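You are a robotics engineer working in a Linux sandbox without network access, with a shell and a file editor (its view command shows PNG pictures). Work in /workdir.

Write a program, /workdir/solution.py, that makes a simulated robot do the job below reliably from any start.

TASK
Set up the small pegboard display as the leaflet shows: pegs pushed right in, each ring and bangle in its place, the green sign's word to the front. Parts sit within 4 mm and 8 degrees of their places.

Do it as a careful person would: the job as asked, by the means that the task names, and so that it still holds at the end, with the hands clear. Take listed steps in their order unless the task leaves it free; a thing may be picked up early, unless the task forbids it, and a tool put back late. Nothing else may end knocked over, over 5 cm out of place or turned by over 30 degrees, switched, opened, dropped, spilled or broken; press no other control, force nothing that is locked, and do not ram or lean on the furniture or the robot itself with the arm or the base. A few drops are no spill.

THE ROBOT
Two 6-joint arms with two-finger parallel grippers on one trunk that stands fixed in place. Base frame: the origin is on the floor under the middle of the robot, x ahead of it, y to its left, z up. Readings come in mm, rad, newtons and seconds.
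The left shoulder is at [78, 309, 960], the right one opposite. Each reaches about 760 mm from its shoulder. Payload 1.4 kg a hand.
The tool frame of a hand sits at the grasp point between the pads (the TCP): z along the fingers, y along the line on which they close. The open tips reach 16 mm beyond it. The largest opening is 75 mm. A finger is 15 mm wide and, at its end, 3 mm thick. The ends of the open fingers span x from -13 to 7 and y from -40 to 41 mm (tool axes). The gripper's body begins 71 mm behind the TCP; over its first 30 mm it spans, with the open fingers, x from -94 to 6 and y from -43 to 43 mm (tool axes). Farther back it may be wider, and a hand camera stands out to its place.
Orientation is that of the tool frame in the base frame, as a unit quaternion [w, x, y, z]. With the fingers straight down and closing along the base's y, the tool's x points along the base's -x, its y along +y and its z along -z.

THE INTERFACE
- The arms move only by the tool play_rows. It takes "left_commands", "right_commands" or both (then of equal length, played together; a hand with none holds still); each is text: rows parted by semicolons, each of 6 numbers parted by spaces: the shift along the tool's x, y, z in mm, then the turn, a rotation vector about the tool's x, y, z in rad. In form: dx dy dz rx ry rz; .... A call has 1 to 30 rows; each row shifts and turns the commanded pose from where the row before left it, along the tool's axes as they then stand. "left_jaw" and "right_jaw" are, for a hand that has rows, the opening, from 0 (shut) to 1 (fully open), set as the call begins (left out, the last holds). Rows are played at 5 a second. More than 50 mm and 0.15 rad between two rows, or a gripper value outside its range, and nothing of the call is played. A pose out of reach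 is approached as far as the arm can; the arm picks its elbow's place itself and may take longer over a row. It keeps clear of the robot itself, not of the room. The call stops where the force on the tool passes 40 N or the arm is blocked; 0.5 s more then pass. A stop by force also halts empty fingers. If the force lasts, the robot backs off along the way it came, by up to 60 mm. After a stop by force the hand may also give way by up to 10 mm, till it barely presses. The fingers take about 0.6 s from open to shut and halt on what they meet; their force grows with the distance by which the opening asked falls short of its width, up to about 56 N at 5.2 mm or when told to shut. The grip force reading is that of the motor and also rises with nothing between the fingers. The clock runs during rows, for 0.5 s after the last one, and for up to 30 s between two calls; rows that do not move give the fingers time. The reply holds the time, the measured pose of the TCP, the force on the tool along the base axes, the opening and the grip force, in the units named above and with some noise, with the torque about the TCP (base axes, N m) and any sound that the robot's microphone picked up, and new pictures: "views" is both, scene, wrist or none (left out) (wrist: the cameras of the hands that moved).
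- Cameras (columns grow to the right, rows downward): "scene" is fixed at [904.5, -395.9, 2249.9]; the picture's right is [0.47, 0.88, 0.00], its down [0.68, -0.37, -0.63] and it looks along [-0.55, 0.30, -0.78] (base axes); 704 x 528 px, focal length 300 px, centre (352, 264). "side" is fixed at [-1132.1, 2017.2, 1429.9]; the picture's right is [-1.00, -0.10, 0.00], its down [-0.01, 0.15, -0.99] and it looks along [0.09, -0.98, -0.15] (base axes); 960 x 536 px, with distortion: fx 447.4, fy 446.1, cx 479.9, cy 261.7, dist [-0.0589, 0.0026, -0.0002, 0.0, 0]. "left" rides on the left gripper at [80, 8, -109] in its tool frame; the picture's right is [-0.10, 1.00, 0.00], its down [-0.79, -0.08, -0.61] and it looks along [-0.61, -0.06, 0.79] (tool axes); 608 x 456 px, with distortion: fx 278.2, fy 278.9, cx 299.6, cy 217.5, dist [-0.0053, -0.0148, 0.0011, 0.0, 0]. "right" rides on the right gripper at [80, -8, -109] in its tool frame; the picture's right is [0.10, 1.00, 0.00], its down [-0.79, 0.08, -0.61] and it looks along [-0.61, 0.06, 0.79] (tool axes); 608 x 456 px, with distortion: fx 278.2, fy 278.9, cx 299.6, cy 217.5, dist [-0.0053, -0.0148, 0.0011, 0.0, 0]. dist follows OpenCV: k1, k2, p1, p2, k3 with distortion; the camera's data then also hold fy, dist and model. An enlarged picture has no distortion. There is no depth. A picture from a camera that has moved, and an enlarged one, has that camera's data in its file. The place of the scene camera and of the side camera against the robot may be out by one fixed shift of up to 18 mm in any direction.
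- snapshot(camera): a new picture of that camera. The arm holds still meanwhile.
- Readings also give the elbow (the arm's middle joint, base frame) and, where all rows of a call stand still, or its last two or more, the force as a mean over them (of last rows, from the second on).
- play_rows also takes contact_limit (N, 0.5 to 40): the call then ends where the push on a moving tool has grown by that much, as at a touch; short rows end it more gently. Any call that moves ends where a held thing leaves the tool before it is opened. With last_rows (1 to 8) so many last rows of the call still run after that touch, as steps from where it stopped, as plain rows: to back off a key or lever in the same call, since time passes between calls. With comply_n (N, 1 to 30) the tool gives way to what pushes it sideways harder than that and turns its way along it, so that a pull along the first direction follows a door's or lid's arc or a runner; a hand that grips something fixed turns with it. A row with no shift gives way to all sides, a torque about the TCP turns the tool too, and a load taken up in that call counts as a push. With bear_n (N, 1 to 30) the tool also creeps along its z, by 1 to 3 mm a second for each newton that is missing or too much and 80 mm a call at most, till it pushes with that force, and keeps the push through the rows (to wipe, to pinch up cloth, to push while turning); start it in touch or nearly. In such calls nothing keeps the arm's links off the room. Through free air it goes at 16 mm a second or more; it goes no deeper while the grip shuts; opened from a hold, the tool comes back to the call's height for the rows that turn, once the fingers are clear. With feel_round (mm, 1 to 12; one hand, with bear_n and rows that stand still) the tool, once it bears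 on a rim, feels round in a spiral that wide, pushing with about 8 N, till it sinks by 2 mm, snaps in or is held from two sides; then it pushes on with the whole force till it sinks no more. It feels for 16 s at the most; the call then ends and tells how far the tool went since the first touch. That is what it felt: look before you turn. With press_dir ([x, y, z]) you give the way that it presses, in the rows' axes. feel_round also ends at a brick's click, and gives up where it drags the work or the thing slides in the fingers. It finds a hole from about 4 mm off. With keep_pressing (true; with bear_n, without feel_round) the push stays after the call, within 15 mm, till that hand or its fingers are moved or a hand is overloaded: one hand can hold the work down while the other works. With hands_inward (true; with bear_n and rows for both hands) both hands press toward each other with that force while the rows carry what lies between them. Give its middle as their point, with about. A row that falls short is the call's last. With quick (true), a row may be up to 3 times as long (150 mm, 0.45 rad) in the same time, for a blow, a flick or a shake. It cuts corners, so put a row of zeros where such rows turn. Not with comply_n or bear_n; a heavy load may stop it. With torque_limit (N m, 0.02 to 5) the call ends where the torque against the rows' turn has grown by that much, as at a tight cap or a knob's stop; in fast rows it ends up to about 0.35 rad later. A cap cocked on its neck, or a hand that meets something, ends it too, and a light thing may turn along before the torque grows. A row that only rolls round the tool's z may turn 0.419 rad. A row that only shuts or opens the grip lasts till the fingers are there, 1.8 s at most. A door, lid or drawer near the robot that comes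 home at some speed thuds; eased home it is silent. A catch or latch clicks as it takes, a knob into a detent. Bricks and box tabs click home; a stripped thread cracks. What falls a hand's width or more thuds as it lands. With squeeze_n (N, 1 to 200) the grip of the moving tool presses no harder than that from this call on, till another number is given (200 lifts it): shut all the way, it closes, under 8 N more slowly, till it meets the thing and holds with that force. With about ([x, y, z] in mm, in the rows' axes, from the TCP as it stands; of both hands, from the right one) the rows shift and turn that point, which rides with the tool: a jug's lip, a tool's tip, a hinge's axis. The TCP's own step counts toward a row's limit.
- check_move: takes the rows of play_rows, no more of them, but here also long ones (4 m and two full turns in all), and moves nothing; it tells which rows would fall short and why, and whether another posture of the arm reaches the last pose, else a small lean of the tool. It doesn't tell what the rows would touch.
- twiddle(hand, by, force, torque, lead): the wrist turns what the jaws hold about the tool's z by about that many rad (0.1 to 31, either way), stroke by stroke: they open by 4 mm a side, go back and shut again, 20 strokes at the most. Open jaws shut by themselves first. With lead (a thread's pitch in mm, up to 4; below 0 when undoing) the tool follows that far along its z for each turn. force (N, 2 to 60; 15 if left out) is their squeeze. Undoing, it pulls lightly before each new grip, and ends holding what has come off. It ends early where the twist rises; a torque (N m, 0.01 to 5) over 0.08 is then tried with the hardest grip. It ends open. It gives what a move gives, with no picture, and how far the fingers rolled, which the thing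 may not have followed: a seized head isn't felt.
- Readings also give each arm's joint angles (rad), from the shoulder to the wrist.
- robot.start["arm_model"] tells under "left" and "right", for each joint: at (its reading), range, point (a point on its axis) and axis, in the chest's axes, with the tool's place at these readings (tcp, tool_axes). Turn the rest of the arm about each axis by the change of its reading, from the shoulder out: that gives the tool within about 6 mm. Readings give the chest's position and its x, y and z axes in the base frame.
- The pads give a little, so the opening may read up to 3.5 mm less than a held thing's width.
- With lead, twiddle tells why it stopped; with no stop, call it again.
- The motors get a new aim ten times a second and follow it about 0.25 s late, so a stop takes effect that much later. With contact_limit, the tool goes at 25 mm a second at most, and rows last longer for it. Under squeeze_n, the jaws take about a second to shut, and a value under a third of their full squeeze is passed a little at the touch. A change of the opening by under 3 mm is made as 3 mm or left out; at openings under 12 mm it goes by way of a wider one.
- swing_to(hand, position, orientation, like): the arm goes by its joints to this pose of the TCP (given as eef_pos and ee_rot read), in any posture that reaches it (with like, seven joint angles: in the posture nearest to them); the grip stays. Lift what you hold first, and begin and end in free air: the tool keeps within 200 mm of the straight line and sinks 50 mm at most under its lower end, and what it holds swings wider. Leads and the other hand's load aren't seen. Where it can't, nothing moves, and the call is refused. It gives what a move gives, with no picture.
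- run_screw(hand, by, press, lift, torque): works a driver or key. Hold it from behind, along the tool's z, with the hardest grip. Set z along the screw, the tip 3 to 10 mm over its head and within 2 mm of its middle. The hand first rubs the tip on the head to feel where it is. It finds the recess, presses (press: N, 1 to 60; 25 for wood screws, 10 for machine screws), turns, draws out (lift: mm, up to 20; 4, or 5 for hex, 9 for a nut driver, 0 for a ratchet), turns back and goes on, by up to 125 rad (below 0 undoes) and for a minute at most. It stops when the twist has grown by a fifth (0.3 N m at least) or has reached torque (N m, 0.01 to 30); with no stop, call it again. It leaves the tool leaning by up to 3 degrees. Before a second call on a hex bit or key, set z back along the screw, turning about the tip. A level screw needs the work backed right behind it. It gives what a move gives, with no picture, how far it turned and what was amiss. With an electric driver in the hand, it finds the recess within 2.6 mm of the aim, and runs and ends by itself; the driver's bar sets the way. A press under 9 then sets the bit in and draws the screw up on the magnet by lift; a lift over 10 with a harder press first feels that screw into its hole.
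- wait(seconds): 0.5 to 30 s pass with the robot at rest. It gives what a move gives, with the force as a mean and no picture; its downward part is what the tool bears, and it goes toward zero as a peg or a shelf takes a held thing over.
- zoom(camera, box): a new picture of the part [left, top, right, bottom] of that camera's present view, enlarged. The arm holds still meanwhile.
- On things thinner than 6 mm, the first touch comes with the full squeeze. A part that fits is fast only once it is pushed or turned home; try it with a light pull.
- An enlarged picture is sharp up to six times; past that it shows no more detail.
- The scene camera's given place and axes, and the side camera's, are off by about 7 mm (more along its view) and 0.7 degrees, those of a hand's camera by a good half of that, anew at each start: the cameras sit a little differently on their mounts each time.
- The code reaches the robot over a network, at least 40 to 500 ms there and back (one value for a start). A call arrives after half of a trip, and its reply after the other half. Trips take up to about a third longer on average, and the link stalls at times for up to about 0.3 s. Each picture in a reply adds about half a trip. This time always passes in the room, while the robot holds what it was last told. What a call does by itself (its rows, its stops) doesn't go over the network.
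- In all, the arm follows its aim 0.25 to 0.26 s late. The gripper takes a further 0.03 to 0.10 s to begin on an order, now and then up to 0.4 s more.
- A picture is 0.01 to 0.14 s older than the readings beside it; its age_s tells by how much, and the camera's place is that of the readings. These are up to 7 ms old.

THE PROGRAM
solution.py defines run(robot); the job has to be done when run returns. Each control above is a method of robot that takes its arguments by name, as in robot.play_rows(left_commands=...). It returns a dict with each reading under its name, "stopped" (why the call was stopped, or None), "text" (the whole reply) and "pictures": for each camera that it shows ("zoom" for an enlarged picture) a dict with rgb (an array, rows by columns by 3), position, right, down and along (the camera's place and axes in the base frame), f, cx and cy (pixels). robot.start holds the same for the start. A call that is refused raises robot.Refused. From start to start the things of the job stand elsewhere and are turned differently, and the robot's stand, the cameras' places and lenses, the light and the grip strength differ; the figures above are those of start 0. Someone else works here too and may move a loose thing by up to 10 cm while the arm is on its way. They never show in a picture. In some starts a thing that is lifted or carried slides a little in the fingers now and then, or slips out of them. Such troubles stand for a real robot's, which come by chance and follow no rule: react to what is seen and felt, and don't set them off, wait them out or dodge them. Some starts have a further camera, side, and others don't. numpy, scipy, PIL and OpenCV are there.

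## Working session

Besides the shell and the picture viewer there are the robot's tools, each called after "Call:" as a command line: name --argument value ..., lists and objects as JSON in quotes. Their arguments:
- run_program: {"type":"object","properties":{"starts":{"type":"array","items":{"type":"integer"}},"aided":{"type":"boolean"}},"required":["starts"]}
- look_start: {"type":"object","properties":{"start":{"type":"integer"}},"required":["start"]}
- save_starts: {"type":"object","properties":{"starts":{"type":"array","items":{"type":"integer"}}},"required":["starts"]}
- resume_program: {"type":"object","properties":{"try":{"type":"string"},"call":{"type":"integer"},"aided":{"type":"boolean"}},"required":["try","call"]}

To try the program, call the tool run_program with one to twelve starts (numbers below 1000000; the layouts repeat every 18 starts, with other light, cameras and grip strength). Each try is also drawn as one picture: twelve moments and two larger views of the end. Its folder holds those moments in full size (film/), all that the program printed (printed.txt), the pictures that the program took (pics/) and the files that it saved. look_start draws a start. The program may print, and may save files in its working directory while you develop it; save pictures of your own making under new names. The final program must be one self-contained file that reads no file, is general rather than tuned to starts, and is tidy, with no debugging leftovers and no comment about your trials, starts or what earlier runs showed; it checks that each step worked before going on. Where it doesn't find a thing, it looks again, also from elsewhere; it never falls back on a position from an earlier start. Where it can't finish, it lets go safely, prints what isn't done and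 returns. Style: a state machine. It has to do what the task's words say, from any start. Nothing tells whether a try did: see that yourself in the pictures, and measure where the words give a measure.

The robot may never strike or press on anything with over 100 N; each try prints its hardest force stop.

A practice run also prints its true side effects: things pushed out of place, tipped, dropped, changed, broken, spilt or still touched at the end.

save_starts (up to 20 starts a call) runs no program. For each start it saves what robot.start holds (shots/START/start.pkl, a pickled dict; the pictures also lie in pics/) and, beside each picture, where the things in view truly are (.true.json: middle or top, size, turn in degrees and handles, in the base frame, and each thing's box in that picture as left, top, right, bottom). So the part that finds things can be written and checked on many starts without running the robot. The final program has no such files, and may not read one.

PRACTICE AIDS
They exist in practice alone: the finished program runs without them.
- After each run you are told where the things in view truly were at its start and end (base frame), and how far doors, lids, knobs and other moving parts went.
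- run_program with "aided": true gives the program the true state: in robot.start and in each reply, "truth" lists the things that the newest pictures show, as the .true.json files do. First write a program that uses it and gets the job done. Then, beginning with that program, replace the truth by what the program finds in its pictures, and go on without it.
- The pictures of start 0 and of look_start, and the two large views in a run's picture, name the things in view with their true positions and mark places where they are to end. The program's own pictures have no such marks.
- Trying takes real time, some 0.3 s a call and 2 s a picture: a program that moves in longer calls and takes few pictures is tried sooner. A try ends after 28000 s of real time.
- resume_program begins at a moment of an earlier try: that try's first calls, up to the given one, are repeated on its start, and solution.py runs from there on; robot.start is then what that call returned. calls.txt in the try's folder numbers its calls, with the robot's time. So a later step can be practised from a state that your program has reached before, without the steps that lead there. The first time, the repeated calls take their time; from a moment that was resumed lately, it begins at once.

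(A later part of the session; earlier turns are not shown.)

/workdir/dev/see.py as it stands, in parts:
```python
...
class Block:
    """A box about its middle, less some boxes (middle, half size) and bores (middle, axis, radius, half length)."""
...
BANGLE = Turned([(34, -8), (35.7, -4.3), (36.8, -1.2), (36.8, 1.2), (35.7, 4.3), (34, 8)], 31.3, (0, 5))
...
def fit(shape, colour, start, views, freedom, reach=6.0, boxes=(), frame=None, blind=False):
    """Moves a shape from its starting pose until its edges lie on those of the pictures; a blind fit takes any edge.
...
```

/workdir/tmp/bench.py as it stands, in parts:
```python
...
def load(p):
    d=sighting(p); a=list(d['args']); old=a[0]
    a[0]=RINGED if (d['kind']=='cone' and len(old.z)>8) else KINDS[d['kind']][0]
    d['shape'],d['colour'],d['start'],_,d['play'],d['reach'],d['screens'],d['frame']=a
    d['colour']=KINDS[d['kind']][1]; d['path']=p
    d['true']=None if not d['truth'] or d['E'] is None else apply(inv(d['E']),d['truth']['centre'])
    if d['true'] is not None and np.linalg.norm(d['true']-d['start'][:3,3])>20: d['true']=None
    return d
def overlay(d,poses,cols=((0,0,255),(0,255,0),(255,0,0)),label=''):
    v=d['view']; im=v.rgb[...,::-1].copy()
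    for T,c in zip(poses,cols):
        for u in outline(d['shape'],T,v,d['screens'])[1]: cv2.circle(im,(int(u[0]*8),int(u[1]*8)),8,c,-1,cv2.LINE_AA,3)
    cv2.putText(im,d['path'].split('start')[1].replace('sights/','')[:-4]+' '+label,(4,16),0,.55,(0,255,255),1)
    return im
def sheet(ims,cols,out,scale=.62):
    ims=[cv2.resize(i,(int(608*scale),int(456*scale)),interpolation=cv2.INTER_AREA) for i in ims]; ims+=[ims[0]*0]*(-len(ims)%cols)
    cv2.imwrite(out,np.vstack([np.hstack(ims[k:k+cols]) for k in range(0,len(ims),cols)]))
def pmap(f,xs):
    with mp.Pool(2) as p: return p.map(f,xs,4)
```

View /workdir/tmp/a.png

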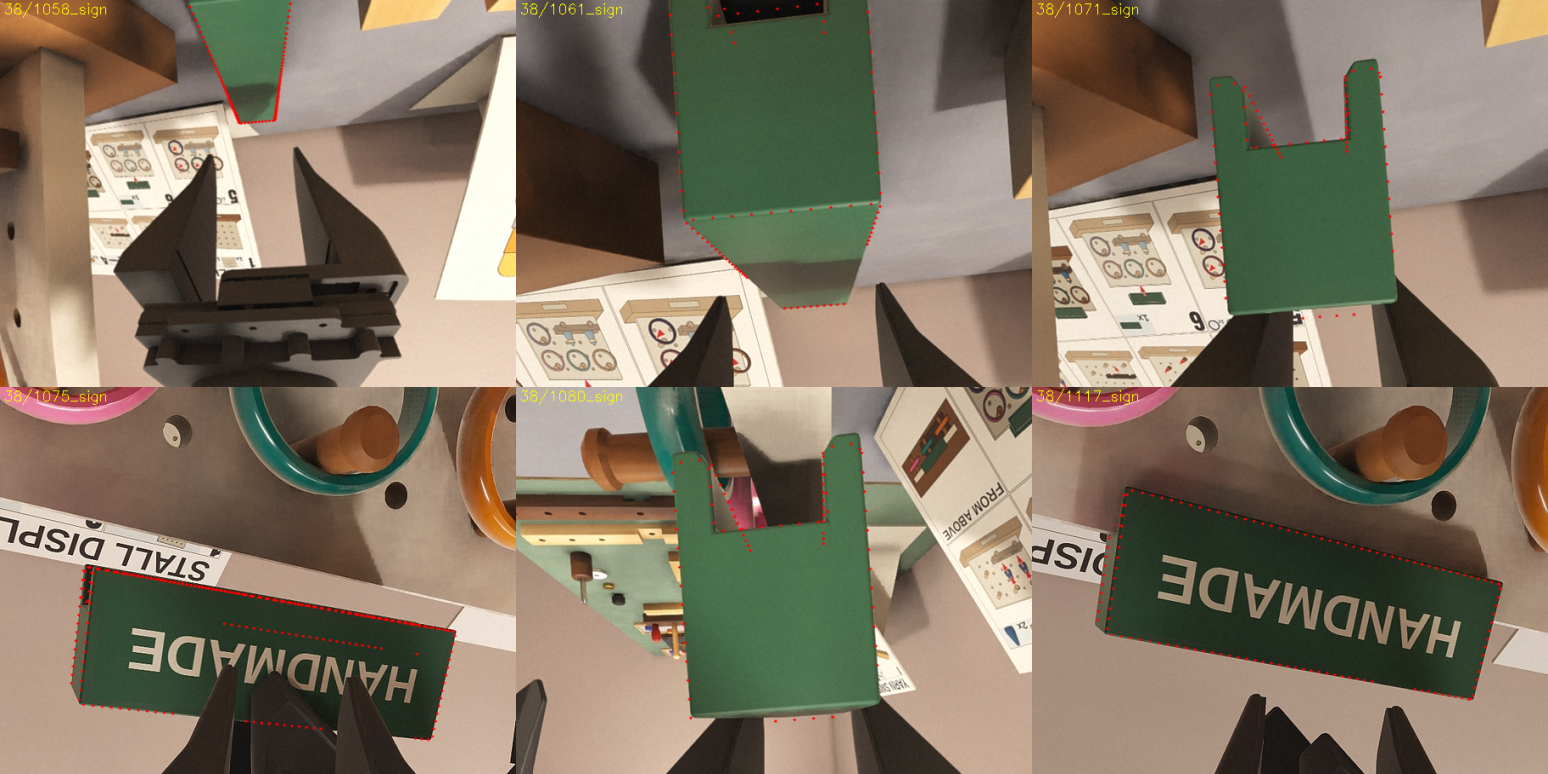

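```bash
cd /workdir/tmp; export OMP_NUM_THREADS=1 OPENBLAS_NUM_THREADS=1; cat > t2.py <<'E'
from bench import *
ds=[load('/workdir/runs/058_start38/sights/%d_sign.pkl'%n) for n in (1061,1071,1080,1117,1132,1189,1171)]
def one(a):
    w,h,g,dp=a; S=Block((w,140,h),[((0,0,-h/2),(g,80,dp))],spacing=1.5); m=[]
    for d in ds:
        f=fit(S,'green',d['pose'],[d['view']],(3,5,3,3,3,3),3.0,d['screens'],d['pose']); f=fit(S,'green',f.pose,[d['view']],(3,5,3,3,3,3),1.0,d['screens'],f.pose,True); m.append(f.edges)
    return np.mean(m),a,np.round(m,2)
R=pmap(one,[(w,h,g,dp) for w in (31.3,31.8) for h in (44.5,45,45.5) for g in (9.3,9.6,9.9) for dp in (13,14,15)])
for r in sorted(R,key=lambda r:-r[0])[:6]: print(r)
log=pickle.load(open('/workdir/runs/058_start38/log.pkl','rb'))
for e in log:
    if 900<e['n']<1055 and e['r'].get('truth'):
        print(e['n'],[(t['centre'],t['yaw'],t['tilt'],t.get('size')) for t in e['r']['truth'] if ('bangle' in t['name'] and t['centre'][2]>760)][-1:], [t['yaw'] for t in e['r']['truth'] if 'pegboard' in t['name']])
E
python t2.py | cut -c1-150; grep -A22 "PLACE teal" ../runs/058_start38/log.txt | cut -c1-120
```

```text
(np.float64(0.8915736998301489), (31.3, 44.5, 9.9, 14), array([0.94, 0.79, 0.86, 0.99, 0.81, 0.85, 1.  ]))
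(np.float64(0.8859338950080451), (31.8, 44.5, 9.9, 14), array([0.95, 0.7 , 0.82, 0.99, 0.86, 0.89, 1.  ]))
(np.float64(0.8815231735040544), (31.3, 44.5, 9.6, 14), array([0.93, 0.8 , 0.79, 0.99, 0.81, 0.85, 1.  ]))
(np.float64(0.878331485039012), (31.8, 45, 9.9, 14), array([0.95, 0.79, 0.87, 0.98, 0.86, 0.88, 0.82]))
(np.float64(0.8610062089084968), (31.8, 44.5, 9.6, 14), array([0.92, 0.7 , 0.8 , 0.99, 0.75, 0.87, 1.  ]))
(np.float64(0.8568322534348731), (31.3, 44.5, 9.9, 15), array([0.93, 0.78, 0.81, 0.99, 0.73, 0.76, 0.99]))
901 [] [-77.0]
902 [] [-77.0]
903 [] [-77.0]
904 [] [-77.0]
905 [] [-77.0]
906 [] [-77.0]
907 [] [-77.0]
908 [] [-77.0]
909 [] [-77.0]
910 [] [-77.0]
911 [] [-77.0]
912 [] [-77.0]
913 [([254.0, -223.0, 770.0], 81.0, 2, [74.0, 74.0, 16.0])] [-77.0]
914 [([254.0, -223.0, 807.0], 81.0, 2, [74.0, 74.0, 16.0])] [-77.0]
915 [([254.0, -223.0, 807.0], 81.0, 2, [74.0, 74.0, 16.0])] [-77.0]
916 [([254.0, -223.0, 807.0], 81.0, 2, [74.0, 74.0, 16.0])] [-77.0]
917 [([426.0, 34.0, 938.0], 101.0, 91, [74.0, 74.0, 16.0])] [-77.0]
918 [([426.0, 34.0, 937.0], 101.0, 91, [74.0, 74.0, 16.0])] [-77.0]
919 [([426.0, 34.0, 937.0], 101.0, 91, [74.0, 74.0, 16.0])] [-77.0]
920 [([474.0, 44.0, 932.0], 102.0, 90, [74.0, 74.0, 16.0])] [-77.0]
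921 [([474.0, 44.0, 932.0], 102.0, 90, [74.0, 74.0, 16.0])] [-77.0]
922 [([474.0, 44.0, 932.0], 102.0, 90, [74.0, 74.0, 16.0])] [-77.0]
923 [([475.0, 45.0, 928.0], 102.0, 90, [74.0, 74.0, 16.0])] [-77.0]
924 [([475.0, 45.0, 927.0], 102.0, 90, [74.0, 74.0, 16.0])] [-77.0]
925 [([475.0, 46.0, 927.0], 102.0, 90, [74.0, 74.0, 16.0])] [-77.0]
926 [([474.0, 45.0, 927.0], 102.0, 90, [74.0, 74.0, 16.0])] [-77.0]
927 [([474.0, 45.0, 925.0], 103.0, 90, [74.0, 74.0, 16.0])] [-77.0]
928 [([474.0, 43.0, 921.0], 102.0, 91, [74.0, 74.0, 16.0])] [-77.0]
929 [([474.0, 43.0, 921.0], 102.0, 91, [74.0, 74.0, 16.0])] [-77.0]
930 [([475.0, 46.0, 920.0], 101.0, 93, [74.0, 74.0, 16.0])] [-77.0]
931 [([475.0, 45.0, 920.0], 101.0, 93, [74.0, 74.0, 16.0])] [-77.0]
932 [([475.0, 45.0, 920.0], 101.0, 93, [74.0, 74.0, 16.0])] [-77.0]
933 [([475.0, 45.0, 920.0], 101.0, 93, [74.0, 74.0, 16.0])] [-77.0]
934 [([475.0, 45.0, 920.0], 101.0, 93, [74.0, 74.0, 16.0])] [-77.0]
935 [([475.0, 45.0, 920.0], 101.0, 93, [74.0, 74.0, 16.0])] [-77.0]
936 [([475.0, 45.0, 920.0], 101.0, 93, [74.0, 74.0, 16.0])] [-77.0]
937 [([475.0, 45.0, 920.0], 101.0, 93, [74.0, 74.0, 16.0])] [-77.0]
938 [([475.0, 45.0, 920.0], 101.0, 93, [74.0, 74.0, 16.0])] [-77.0]
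939 [([475.0, 45.0, 920.0], 101.0, 93, [74.0, 74.0, 16.0])] [-77.0]
940 [([475.0, 45.0, 920.0], 101.0, 93, [74.0, 74.0, 16.0])] [-77.0]
941 [([475.0, 45.0, 920.0], 101.0, 93, [74.0, 74.0, 16.0])] [-77.0]
942 [([475.0, 45.0, 920.0], 101.0, 93, [74.0, 74.0, 16.0])] [-77.0]
943 [([475.0, 45.0, 920.0], 101.0, 93, [74.0, 74.0, 16.0])] [-77.0]
944 [([475.0, 45.0, 920.0], 101.0, 93, [74.0, 74.0, 16.0])] [-77.0]
945 [([241.0, -338.0, 772.0], -98.0, 6, [74.0, 74.0, 16.0])] [-77.0]
946 [([241.0, -338.0, 810.0], -98.0, 6, [74.0, 74.0, 16.0])] [-77.0]
947 [([241.0, -338.0, 810.0], -98.0, 6, [74.0, 74.0, 16.0])] [-77.0]
948 [([241.0, -338.0, 810.0], -98.0, 6, [74.0, 74.0, 16.0])] [-77.0]
949 [([443.0, -54.0, 932.0], -82.0, 92, [74.0, 74.0, 16.0])] [-77.0]
950 [([443.0, -54.0, 932.0], -82.0, 92, [74.0, 74.0, 16.0])] [-77.0]
951 [([443.0, -54.0, 932.0], -82.0, 92, [74.0, 74.0, 16.0])] [-77.0]
952 [([494.0, -44.0, 931.0], -81.0, 92, [74.0, 74.0, 16.0])] [-77.0]
953 [([494.0, -44.0, 931.0], -81.0, 92, [74.0, 74.0, 16.0])] [-77.0]
954 [([494.0, -44.0, 931.0], -81.0, 92, [74.0, 74.0, 16.0])] [-77.0]
955 [([494.0, -47.0, 927.0], -83.0, 92, [74.0, 74.0, 16.0])] [-77.0]
956 [([494.0, -45.0, 926.0], -82.0, 92, [74.0, 74.0, 16.0])] [-77.0]
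957 [([494.0, -45.0, 925.0], -82.0, 92, [74.0, 74.0, 16.0])] [-77.0]
958 [([494.0, -45.0, 925.0], -82.0, 92, [74.0, 74.0, 16.0])] [-77.0]
959 [([494.0, -44.0, 925.0], -82.0, 92, [74.0, 74.0, 16.0])] [-77.0]
960 [([494.0, -45.0, 922.0], -83.0, 92, [74.0, 74.0, 16.0])] [-77.0]
961 [([494.0, -45.0, 922.0], -83.0, 92, [74.0, 74.0, 16.0])] [-77.0]
962 [([493.0, -45.0, 920.0], -83.0, 93, [74.0, 74.0, 16.0])] [-77.0]
963 [([493.0, -45.0, 920.0], -83.0, 93, [74.0, 74.0, 16.0])] [-77.0]
964 [([493.0, -45.0, 920.0], -83.0, 93, [74.0, 74.0, 16.0])] [-77.0]
965 [([493.0, -45.0, 920.0], -83.0, 93, [74.0, 74.0, 16.0])] [-77.0]
966 [([493.0, -45.0, 920.0], -83.0, 93, [74.0, 74.0, 16.0])] [-77.0]
967 [([493.0, -45.0, 920.0], -83.0, 93, [74.0, 74.0, 16.0])] [-77.0]
968 [([493.0, -45.0, 920.0], -83.0, 93, [74.0, 74.0, 16.0])] [-77.0]
969 [([493.0, -45.0, 920.0], -83.0, 93, [74.0, 74.0, 16.0])] [-77.0]
970 [([493.0, -45.0, 920.0], -83.0, 93, [74.0, 74.0, 16.0])] [-77.0]
971 [([493.0, -45.0, 920.0], -83.0, 93, [74.0, 74.0, 16.0])] [-77.0]
972 [([493.0, -45.0, 920.0], -83.0, 93, [74.0, 74.0, 16.0])] [-77.0]
973 [([493.0, -45.0, 920.0], -83.0, 93, [74.0, 74.0, 16.0])] [-77.0]
974 [([493.0, -45.0, 920.0], -83.0, 93, [74.0, 74.0, 16.0])] [-77.0]
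975 [([493.0, -45.0, 920.0], -83.0, 93, [74.0, 74.0, 16.0])] [-77.0]
976 [([493.0, -45.0, 920.0], -83.0, 93, [74.0, 74.0, 16.0])] [-77.0]
977 [([493.0, -45.0, 920.0], -83.0, 93, [74.0, 74.0, 16.0])] [-77.0]
978 [([493.0, -45.0, 920.0], -83.0, 93, [74.0, 74.0, 16.0])] [-77.0]
979 [([493.0, -45.0, 920.0], -83.0, 93, [74.0, 74.0, 16.0])] [-77.0]
980 [([493.0, -45.0, 920.0], -83.0, 93, [74.0, 74.0, 16.0])] [-77.0]
981 [([493.0, -45.0, 920.0], -83.0, 93, [74.0, 74.0, 16.0])] [-77.0]
982 [([493.0, -45.0, 920.0], -83.0, 93, [74.0, 74.0, 16.0])] [-77.0]
983 [([493.0, -45.0, 920.0], -83.0, 93, [74.0, 74.0, 16.0])] [-77.0]
984 [([493.0, -45.0, 920.0], -83.0, 93, [74.0, 74.0, 16.0])] [-77.0]
985 [([493.0, -45.0, 920.0], -83.0, 93, [74.0, 74.0, 16.0])] [-77.0]
986 [([493.0, -45.0, 920.0], -83.0, 93, [74.0, 74.0, 16.0])] [-77.0]
987 [([493.0, -45.0, 920.0], -83.0, 93, [74.0, 74.0, 16.0])] [-77.0]
988 [([493.0, -45.0, 920.0], -83.0, 93, [74.0, 74.0, 16.0])] [-77.0]
989 [([493.0, -45.0, 920.0], -83.0, 93, [74.0, 74.0, 16.0])] [-77.0]
990 [([493.0, -45.0, 920.0], -83.0, 93, [74.0, 74.0, 16.0])] [-77.0]
991 [([493.0, -45.0, 920.0], -83.0, 93, [74.0, 74.0, 16.0])] [-77.0]
992 [([493.0, -45.0, 920.0], -83.0, 93, [74.0, 74.0, 16.0])] [-77.0]
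993 [([493.0, -45.0, 920.0], -83.0, 93, [74.0, 74.0, 16.0])] [-77.0]
994 [([493.0, -45.0, 920.0], -83.0, 93, [74.0, 74.0, 16.0])] [-77.0]
995 [([493.0, -45.0, 920.0], -83.0, 93, [74.0, 74.0, 16.0])] [-77.0]
996 [([493.0, -45.0, 920.0], -83.0, 93, [74.0, 74.0, 16.0])] [-77.0]
997 [([493.0, -45.0, 920.0], -83.0, 93, [74.0, 74.0, 16.0])] [-77.0]
998 [([493.0, -45.0, 920.0], -83.0, 93, [74.0, 74.0, 16.0])] [-77.0]
999 [([493.0, -45.0, 920.0], -83.0, 93, [74.0, 74.0, 16.0])] [-77.0]
1000 [([493.0, -45.0, 920.0], -83.0, 93, [74.0, 74.0, 16.0])] [-77.0]
1001 [([493.0, -45.0, 920.0], -83.0, 93, [74.0, 74.0, 16.0])] [-77.0]
1002 [([493.0, -45.0, 920.0], -83.0, 93, [74.0, 74.0, 16.0])] [-77.0]
1003 [([493.0, -45.0, 920.0], -83.0, 93, [74.0, 74.0, 16.0])] [-77.0]
1004 [([493.0, -45.0, 920.0], -83.0, 93, [74.0, 74.0, 16.0])] [-77.0]
1005 [([493.0, -45.0, 920.0], -83.0, 93, [74.0, 74.0, 16.0])] [-77.0]
1006 [([493.0, -45.0, 920.0], -83.0, 93, [74.0, 74.0, 16.0])] [-77.0]
1007 [([493.0, -45.0, 920.0], -83.0, 93, [74.0, 74.0, 16.0])] [-77.0]
1008 [([493.0, -45.0, 920.0], -83.0, 93, [74.0, 74.0, 16.0])] [-77.0]
1009 [([493.0, -45.0, 920.0], -83.0, 93, [74.0, 74.0, 16.0])] [-77.0]
1010 [([493.0, -45.0, 920.0], -83.0, 93, [74.0, 74.0, 16.0])] [-77.0]
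1011 [([493.0, -44.0, 920.0], -83.0, 93, [74.0, 74.0, 16.0])] [-77.0]
1012 [([493.0, -44.0, 920.0], -83.0, 93, [74.0, 74.0, 16.0])] [-77.0]
1013 [([493.0, -44.0, 920.0], -83.0, 93, [74.0, 74.0, 16.0])] [-77.0]
1014 [([493.0, -44.0, 920.0], -83.0, 93, [74.0, 74.0, 16.0])] [-77.0]
1015 [([493.0, -44.0, 920.0], -83.0, 93, [74.0, 74.0, 16.0])] [-77.0]
1016 [([493.0, -44.0, 920.0], -83.0, 93, [74.0, 74.0, 16.0])] [-77.0]
1017 [([493.0, -44.0, 920.0], -83.0, 93, [74.0, 74.0, 16.0])] [-77.0]
1018 [([493.0, -44.0, 920.0], -83.0, 93, [74.0, 74.0, 16.0])] [-77.0]
1019 [([493.0, -44.0, 920.0], -83.0, 93, [74.0, 74.0, 16.0])] [-77.0]
1020 [([493.0, -44.0, 920.0], -83.0, 93, [74.0, 74.0, 16.0])] [-77.0]
1021 [([493.0, -44.0, 920.0], -83.0, 93, [74.0, 74.0, 16.0])] [-77.0]
1022 [([493.0, -44.0, 920.0], -83.0, 93, [74.0, 74.0, 16.0])] [-77.0]
1023 [([493.0, -44.0, 920.0], -83.0, 93, [74.0, 74.0, 16.0])] [-77.0]
1024 [([493.0, -44.0, 920.0], -83.0, 93, [74.0, 74.0, 16.0])] [-77.0]
1025 [([493.0, -44.0, 920.0], -83.0, 93, [74.0, 74.0, 16.0])] [-77.0]
1026 [([493.0, -44.0, 920.0], -83.0, 93, [74.0, 74.0, 16.0])] [-77.0]
1027 [([493.0, -44.0, 920.0], -83.0, 93, [74.0, 74.0, 16.0])] [-77.0]
1028 [([493.0, -44.0, 920.0], -83.0, 93, [74.0, 74.0, 16.0])] [-77.0]
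1029 [([493.0, -44.0, 920.0], -83.0, 93, [74.0, 74.0, 16.0])] [-77.0]
1030 [([493.0, -44.0, 920.0], -83.0, 93, [74.0, 74.0, 16.0])] [-77.0]
1031 [([493.0, -44.0, 920.0], -83.0, 93, [74.0, 74.0, 16.0])] [-77.0]
1032 [([493.0, -44.0, 920.0], -83.0, 93, [74.0, 74.0, 16.0])] [-77.0]
1033 [([493.0, -44.0, 920.0], -83.0, 93, [74.0, 74.0, 16.0])] [-77.0]
1034 [([493.0, -44.0, 920.0], -83.0, 93, [74.0, 74.0, 16.0])] [-77.0]
1035 [([493.0, -44.0, 920.0], -83.0, 93, [74.0, 74.0, 16.0])] [-77.0]
1036 [([493.0, -44.0, 920.0], -83.0, 93, [74.0, 74.0, 16.0])] [-77.0]
1037 [([493.0, -44.0, 920.0], -83.0, 93, [74.0, 74.0, 16.0])] [-77.0]
1038 [([493.0, -44.0, 920.0], -83.0, 93, [74.0, 74.0, 16.0])] [-77.0]
1039 [([493.0, -44.0, 920.0], -83.0, 93, [74.0, 74.0, 16.0])] [-77.0]
1040 [([493.0, -44.0, 920.0], -83.0, 93, [74.0, 74.0, 16.0])] [-77.0]
1041 [([493.0, -44.0, 920.0], -83.0, 93, [74.0, 74.0, 16.0])] [-77.0]
1042 [([493.0, -44.0, 920.0], -83.0, 93, [74.0, 74.0, 16.0])] [-77.0]
1043 [([493.0, -44.0, 920.0], -83.0, 93, [74.0, 74.0, 16.0])] [-77.0]
1044 [([493.0, -44.0, 920.0], -83.0, 93, [74.0, 74.0, 16.0])] [-77.0]
1045 [([493.0, -44.0, 920.0], -83.0, 93, [74.0, 74.0, 16.0])] [-77.0]
1046 [([493.0, -44.0, 920.0], -83.0, 93, [74.0, 74.0, 16.0])] [-77.0]
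1047 [([493.0, -44.0, 920.0], -83.0, 93, [74.0, 74.0, 16.0])] [-77.0]
1048 [([493.0, -44.0, 920.0], -83.0, 93, [74.0, 74.0, 16.0])] [-77.0]
1049 [([493.0, -44.0, 920.0], -83.0, 93, [74.0, 74.0, 16.0])] [-77.0]
1050 [([493.0, -44.0, 920.0], -83.0, 93, [74.0, 74.0, 16.0])] [-77.0]
1051 [([493.0, -44.0, 920.0], -83.0, 93, [74.0, 74.0, 16.0])] [-77.0]
1052 [([493.0, -44.0, 920.0], -83.0, 93, [74.0, 74.0, 16.0])] [-77.0]
1053 [([493.0, -44.0, 920.0], -83.0, 93, [74.0, 74.0, 16.0])] [-77.0]
1054 [([493.0, -44.0, 920.0], -83.0, 93, [74.0, 74.0, 16.0])] [-77.0]
[948] PLACE teal 1671s
[951]   sight board   sup 0.90 n 129 d [ 0.6 -1.4  0.2] [ 0.   0.1 -0.3] err [ 1.4  1.2 -2.3]
[951]   sight teal held  sup 0.60 n 163 d [ 0.1  0.2 -0.5] [0.1 1.2 0. ] err [-0.1 -0.3 -1.7]
[954]   sight board   sup 0.87 n 125 d [-0.1 -0.1 -0. ] [ 0.  -0.  -0.1] err [ 1.3  1.2 -2.3]
[954]   sight teal held  sup 0.71 n 133 d [-0.8 -0.7  1.4] [-0.  -1.9 -0.1] err [ 0.4  0.6 -1.4]
[959]   settle 0.63 in 4
[964] CHECK teal 1691s
[966]   sight board   sup 0.82 n 131 d [-0.8  1.  -0. ] [ 0.1 -0.2  0.2] err [ 0.5  2.1 -2.3]
[966]   sight teal   sup 0.78 n 212 d [-0.3 -1.5 -0.8] [ 0.6 -2.4  1.2] err [-1.   1.5 -1.9]
[966]   misfit 1.7 mm 2.8 deg [-0.66 -1.34 -0.75]
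[966] CHOOSE teal 1692s
[966] PICK pink 1692s
[971]   sight pink   sup 0.95 n 230 d [-1.3 -0.1  0.2] [ 0.2  0.5 -0.1] err [-15.3 136.    1.4]
[974]   sight pink   sup 0.81 n 212 d [ 0.   0.5 -0.8] [ 0.1  0.3 -0.1] err [-15.2 136.5   0.7]
[989]   settle 2.91 in 14
[990]   grip left 5.5
[992]   by left 3
[992] CARRY pink 1713s
[994]   sight pink held  sup 0.78 n 159 d [ 1.2  1.2 -4.8] [-6.2 -1.   2.2] err [-20.5 140.6  59.6]
[994] PLACE pink 1715s
[997]   sight board   sup 0.87 n 60 d [ 0.6 -2.8  1.7] [-0.1  0.2 -0.1] err [ 1.1 -0.7 -0.6]
[997]   sight pink held  sup 0.77 n 161 d [ 0.2 -0.2 -0.4] [-0.2  0.1  0. ] err [ -34.6 -101.     8.4]
[1000]   sight board   sup 1.00 n 39 d [ 0.3  0.2 -0.2] [0.  0.3 0. ] err [ 1.4 -0.5 -0.8]
```

```bash
cd /workdir/tmp; export OMP_NUM_THREADS=1 OPENBLAS_NUM_THREADS=1; cat > t2.py <<'E'
from bench import *
ims=[]
for n in ('941_teal','948_teal','954_teal','966_teal','916_orange','1040_purple'):
    for p in glob.glob('/workdir/runs/058_start38/sights/%s.pkl'%n):
        d=load(p); ims.append(overlay(d,[d['pose']]))
print(sorted(os.path.basename(p) for k in ('teal','orange','purple','pink') for p in glob.glob('/workdir/runs/058_start38/sights/*_%s.pkl'%k)))
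sheet(ims,3,'a.png',.85)
E
python t2.py
```

```text
['1000_pink.pkl', '1005_pink.pkl', '1017_pink.pkl', '1022_purple.pkl', '1025_purple.pkl', '1034_purple.pkl', '1037_purple.pkl', '1040_purple.pkl', '1053_purple.pkl', '902_orange.pkl', '905_orange.pkl', '916_orange.pkl', '919_orange.pkl', '922_orange.pkl', '934_orange.pkl', '938_teal.pkl', '941_teal.pkl', '948_teal.pkl', '951_teal.pkl', '954_teal.pkl', '966_teal.pkl', '971_pink.pkl', '974_pink.pkl', '994_pink.pkl', '997_pink.pkl']
```

View /workdir/tmp/a.png

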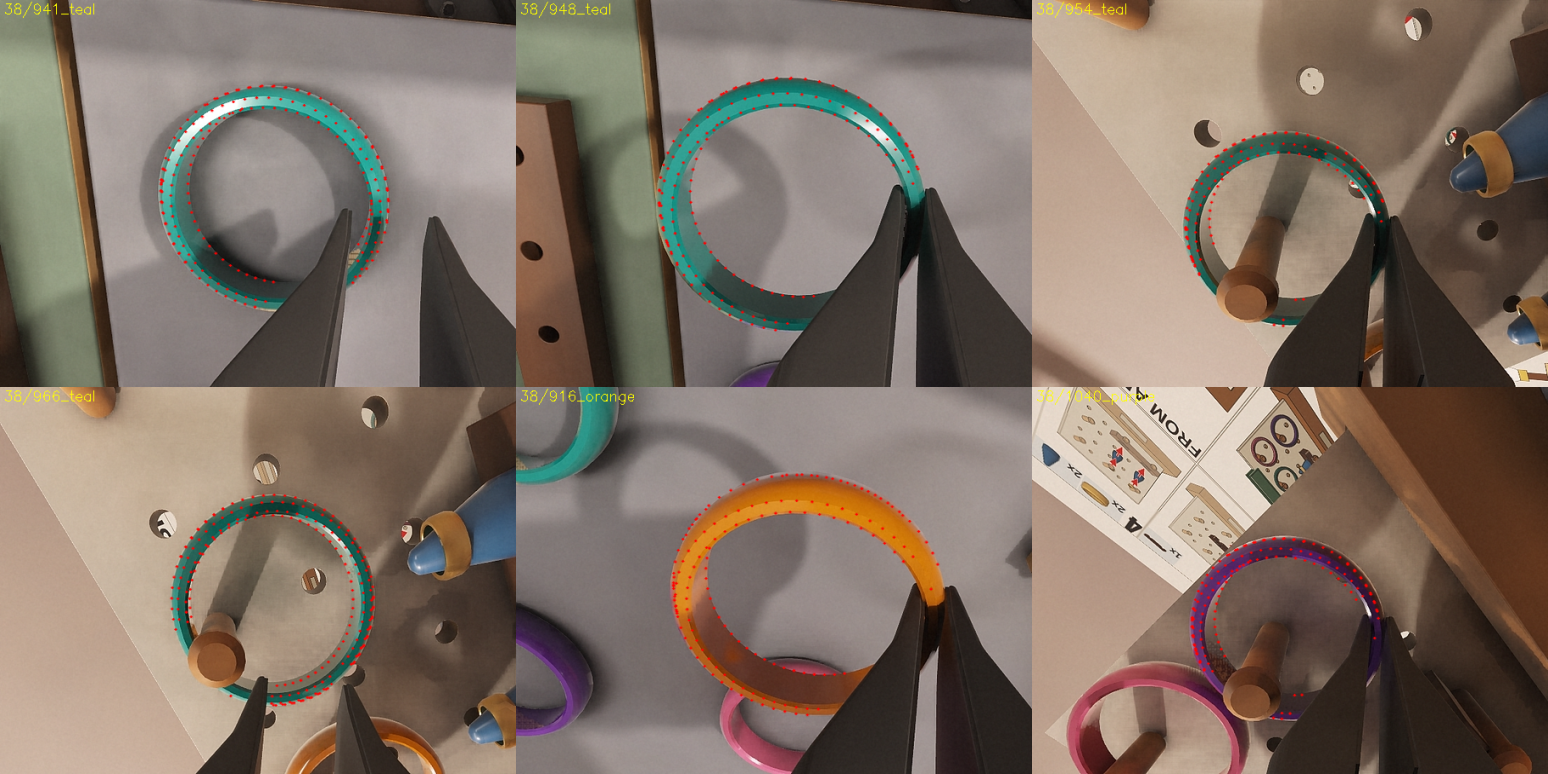

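```bash
cd /workdir/tmp; export OMP_NUM_THREADS=1 OPENBLAS_NUM_THREADS=1; cat > t2.py <<'E'
from bench import *
ds=[d for k in ('teal','orange','purple') for p in sorted(glob.glob('/workdir/runs/05[78]_*/sights/*_%s.pkl'%k)) for d in [load(p)] if d['true'] is not None and d['true'][2]>760]
def err(d,T):
    a=d['E'][:3,:3]@T[:3,2]; t=d['truth']; tilt=np.degrees(np.arccos(a[2]))
    if t['tilt']<30: return tilt-t['tilt'],0,np.linalg.norm(T[:3,3]-d['true'])
    yaw=(np.degrees(np.arctan2(a[1],a[0]))+90-t['yaw']+90)%180-90
    return tilt-t['tilt'],yaw,np.linalg.norm(T[:3,3]-d['true'])
for d in ds:
    out=[]
    for blind,pl in ((0,None),(1,None),(0,5),(1,5)):
        play=list(d['play'])
        if pl and d['held']: play[3]=pl
        f=fit(BANGLE,d['colour'],d['start'],[d['view']],play,6.0,d['screens'],d['frame'],blind)
        f=fit(BANGLE,d['colour'],f.pose,[d['view']],play,2.0,d['screens'],d['frame'],blind)
        out.append('%.2f/%.2f %5.1f %5.1f %4.1f'%(f.support,f.edges,*err(d,f.pose)))
    print(d['path'].split('start')[1].replace('sights/','')[:-4].ljust(15),d['held']*1,'%3d'%d['truth']['tilt'],' | '.join(out))
E
python t2.py; grep -A3 "by left\|by right" ../runs/058_start38/log.txt | grep -B2 "orange\|teal\|pink\|purple" | grep -E "by |held"
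```

```text
11/892_teal     1   7 0.77/0.83  -1.6   0.0  2.6 | 0.76/0.82  -2.6   0.0  2.7 | 0.82/0.88  -1.1   0.0  2.2 | 0.81/0.89  -1.7   0.0  2.3
11/895_teal     1  92 0.58/0.75  -1.2 -12.9  1.0 | 0.57/0.84  -2.1 -13.3  1.5 | 0.60/0.73  -0.9 -12.8  1.0 | 0.57/0.83  -2.0 -13.3  1.6
11/898_teal     1  92 0.63/0.76  -0.6 -17.4  2.2 | 0.64/0.91   0.2 -17.4  1.4 | 0.68/0.87   4.5 -19.4  1.1 | 0.67/0.92   0.2 -17.5  1.6
11/909_teal     0  93 0.76/0.87  -7.6 -14.9  2.6 | 0.68/0.87  -8.2 -18.1  2.4 | 0.76/0.87  -7.6 -14.9  2.6 | 0.68/0.87  -8.2 -18.1  2.4
38/948_teal     1   6 0.83/0.85  -1.5   0.0  2.5 | 0.64/0.69  -3.2   0.0  2.3 | 0.83/0.88  -1.3   0.0  2.5 | 0.63/0.69  -3.1   0.0  2.4
38/951_teal     1  92 0.60/0.82  -2.0   2.9  1.8 | 0.61/0.84  -2.0   4.4  1.7 | 0.60/0.81  -1.7   2.3  1.9 | 0.66/0.89  -1.1   4.6  1.9
38/954_teal     1  92 0.68/0.78  -0.2   6.1  1.6 | 0.68/0.90  -0.7   5.9  3.6 | 0.66/0.79  -0.0   6.4  1.6 | 0.68/0.90  -0.5   6.2  3.4
38/966_teal     0  93 0.77/0.87  -6.6   7.1  2.7 | 0.77/0.89  -6.6   6.9  2.7 | 0.77/0.87  -6.6   7.1  2.7 | 0.77/0.89  -6.6   6.9  2.7
11/858_orange   1   4 0.70/0.90  -0.1   0.0  2.6 | 0.72/0.91  -0.4   0.0  2.7 | 0.71/0.89  -0.1   0.0  2.5 | 0.71/0.90  -0.4   0.0  2.5
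11/861_orange   1  91 0.72/0.92  -0.3   1.5  1.3 | 0.70/0.92  -0.4   1.8  1.3 | 0.72/0.92  -0.3   1.5  1.3 | 0.70/0.92  -0.4   1.8  1.2
11/864_orange   1  91 0.66/0.93  -0.1   2.1  2.1 | 0.63/0.94  -0.6   3.1  3.0 | 0.66/0.93  -0.1   2.1  2.1 | 0.64/0.94  -0.6   3.2  3.0
11/877_orange   0  93 0.66/0.87  -7.6   2.0  1.9 | 0.67/0.89  -8.0   2.6  1.7 | 0.66/0.87  -7.6   2.0  1.9 | 0.67/0.89  -8.0   2.6  1.7
38/916_orange   1   2 0.55/0.88  -0.5   0.0  2.0 | 0.54/0.85  -0.5   0.0  1.9 | 0.55/0.88  -0.5   0.0  2.0 | 0.54/0.85  -0.5   0.0  1.9
38/919_orange   1  91 0.67/0.93  -0.1   0.9  2.2 | 0.69/0.94  -0.3   1.0  2.2 | 0.67/0.92  -0.1   0.9  2.2 | 0.68/0.94  -0.3   1.1  2.2
38/922_orange   1  90 0.64/0.89   0.1   2.0  3.0 | 0.63/0.91   0.2   1.7  2.6 | 0.64/0.90   0.0   2.3  3.1 | 0.63/0.91   0.1   2.0  2.8
38/934_orange   0  93 0.64/0.85  -9.0  -0.4  2.9 | 0.63/0.85  -8.3   0.1  2.9 | 0.64/0.85  -9.0  -0.4  2.9 | 0.63/0.85  -8.3   0.1  2.9
11/966_purple   1   9 0.62/0.69  -1.2   0.0  1.2 | 0.60/0.79  -0.8   0.0  2.0 | 0.62/0.71  -1.2   0.0  1.3 | 0.62/0.79  -0.7   0.0  1.9
11/969_purple   1  92 0.74/0.89  -0.2  -3.2  1.4 | 0.74/0.90  -0.2  -3.1  1.8 | 0.69/0.85  -0.2  -3.1  1.5 | 0.68/0.86  -0.3  -3.1  1.7
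11/972_purple   1  91 0.60/0.87  -1.4  -0.6  1.2 | 0.55/0.92  -0.6  -1.0  1.6 | 0.61/0.88  -1.4  -0.6  1.2 | 0.55/0.92  -0.6  -1.0  1.5
11/982_purple   0  93 0.64/0.72  -6.1  -5.1  2.5 | 0.66/0.91  -5.4  -4.4  2.7 | 0.64/0.72  -6.1  -5.1  2.5 | 0.66/0.91  -5.4  -4.4  2.7
38/1034_purple  1   4 0.85/0.84  -1.1   0.0  1.6 | 0.87/0.86  -1.9   0.0  1.4 | 0.84/0.84  -1.0   0.0  1.5 | 0.86/0.86  -1.7   0.0  1.4
38/1037_purple  1  92 0.66/0.68  -0.1   6.4  3.4 | 0.63/0.89  -0.7   3.9  2.8 | 0.64/0.84  -1.5   2.5  2.3 | 0.67/0.91  -0.7   3.8  2.9
38/1040_purple  1  92 0.66/0.74   0.3   5.5  4.1 | 0.67/0.96  -0.2   3.3  2.5 | 0.67/0.74   1.5   5.1  4.2 | 0.67/0.96  -0.4   3.3  2.6
38/1053_purple  0  93 0.79/0.89 -10.6   5.0  2.8 | 0.73/0.90  -7.3   6.1  2.9 | 0.79/0.89 -10.6   5.0  2.8 | 0.73/0.90  -7.3   6.1  2.9
[914]   by right 6
[916]   sight orange held  sup 0.55 n 155 d [ 0.2  1.5 -0.7] [ 1.5 -0.4 -0.1] err [0.5 1.4 1.1]
[946]   by right 5
[948]   sight teal held  sup 0.84 n 165 d [-0.9  1.8 -3.6] [4.1 0.3 0.4] err [0.6 1.3 1.9]
[992]   by left 3
[994]   sight pink held  sup 0.78 n 159 d [ 1.2  1.2 -4.8] [-6.2 -1.   2.2] err [-20.5 140.6  59.6]
[1032]   by right 5
[1034]   sight purple held  sup 0.87 n 162 d [-0.7  1.6 -2.6] [ 2.3  1.2 -0. ] err [0.8 0.7 0.9]
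```

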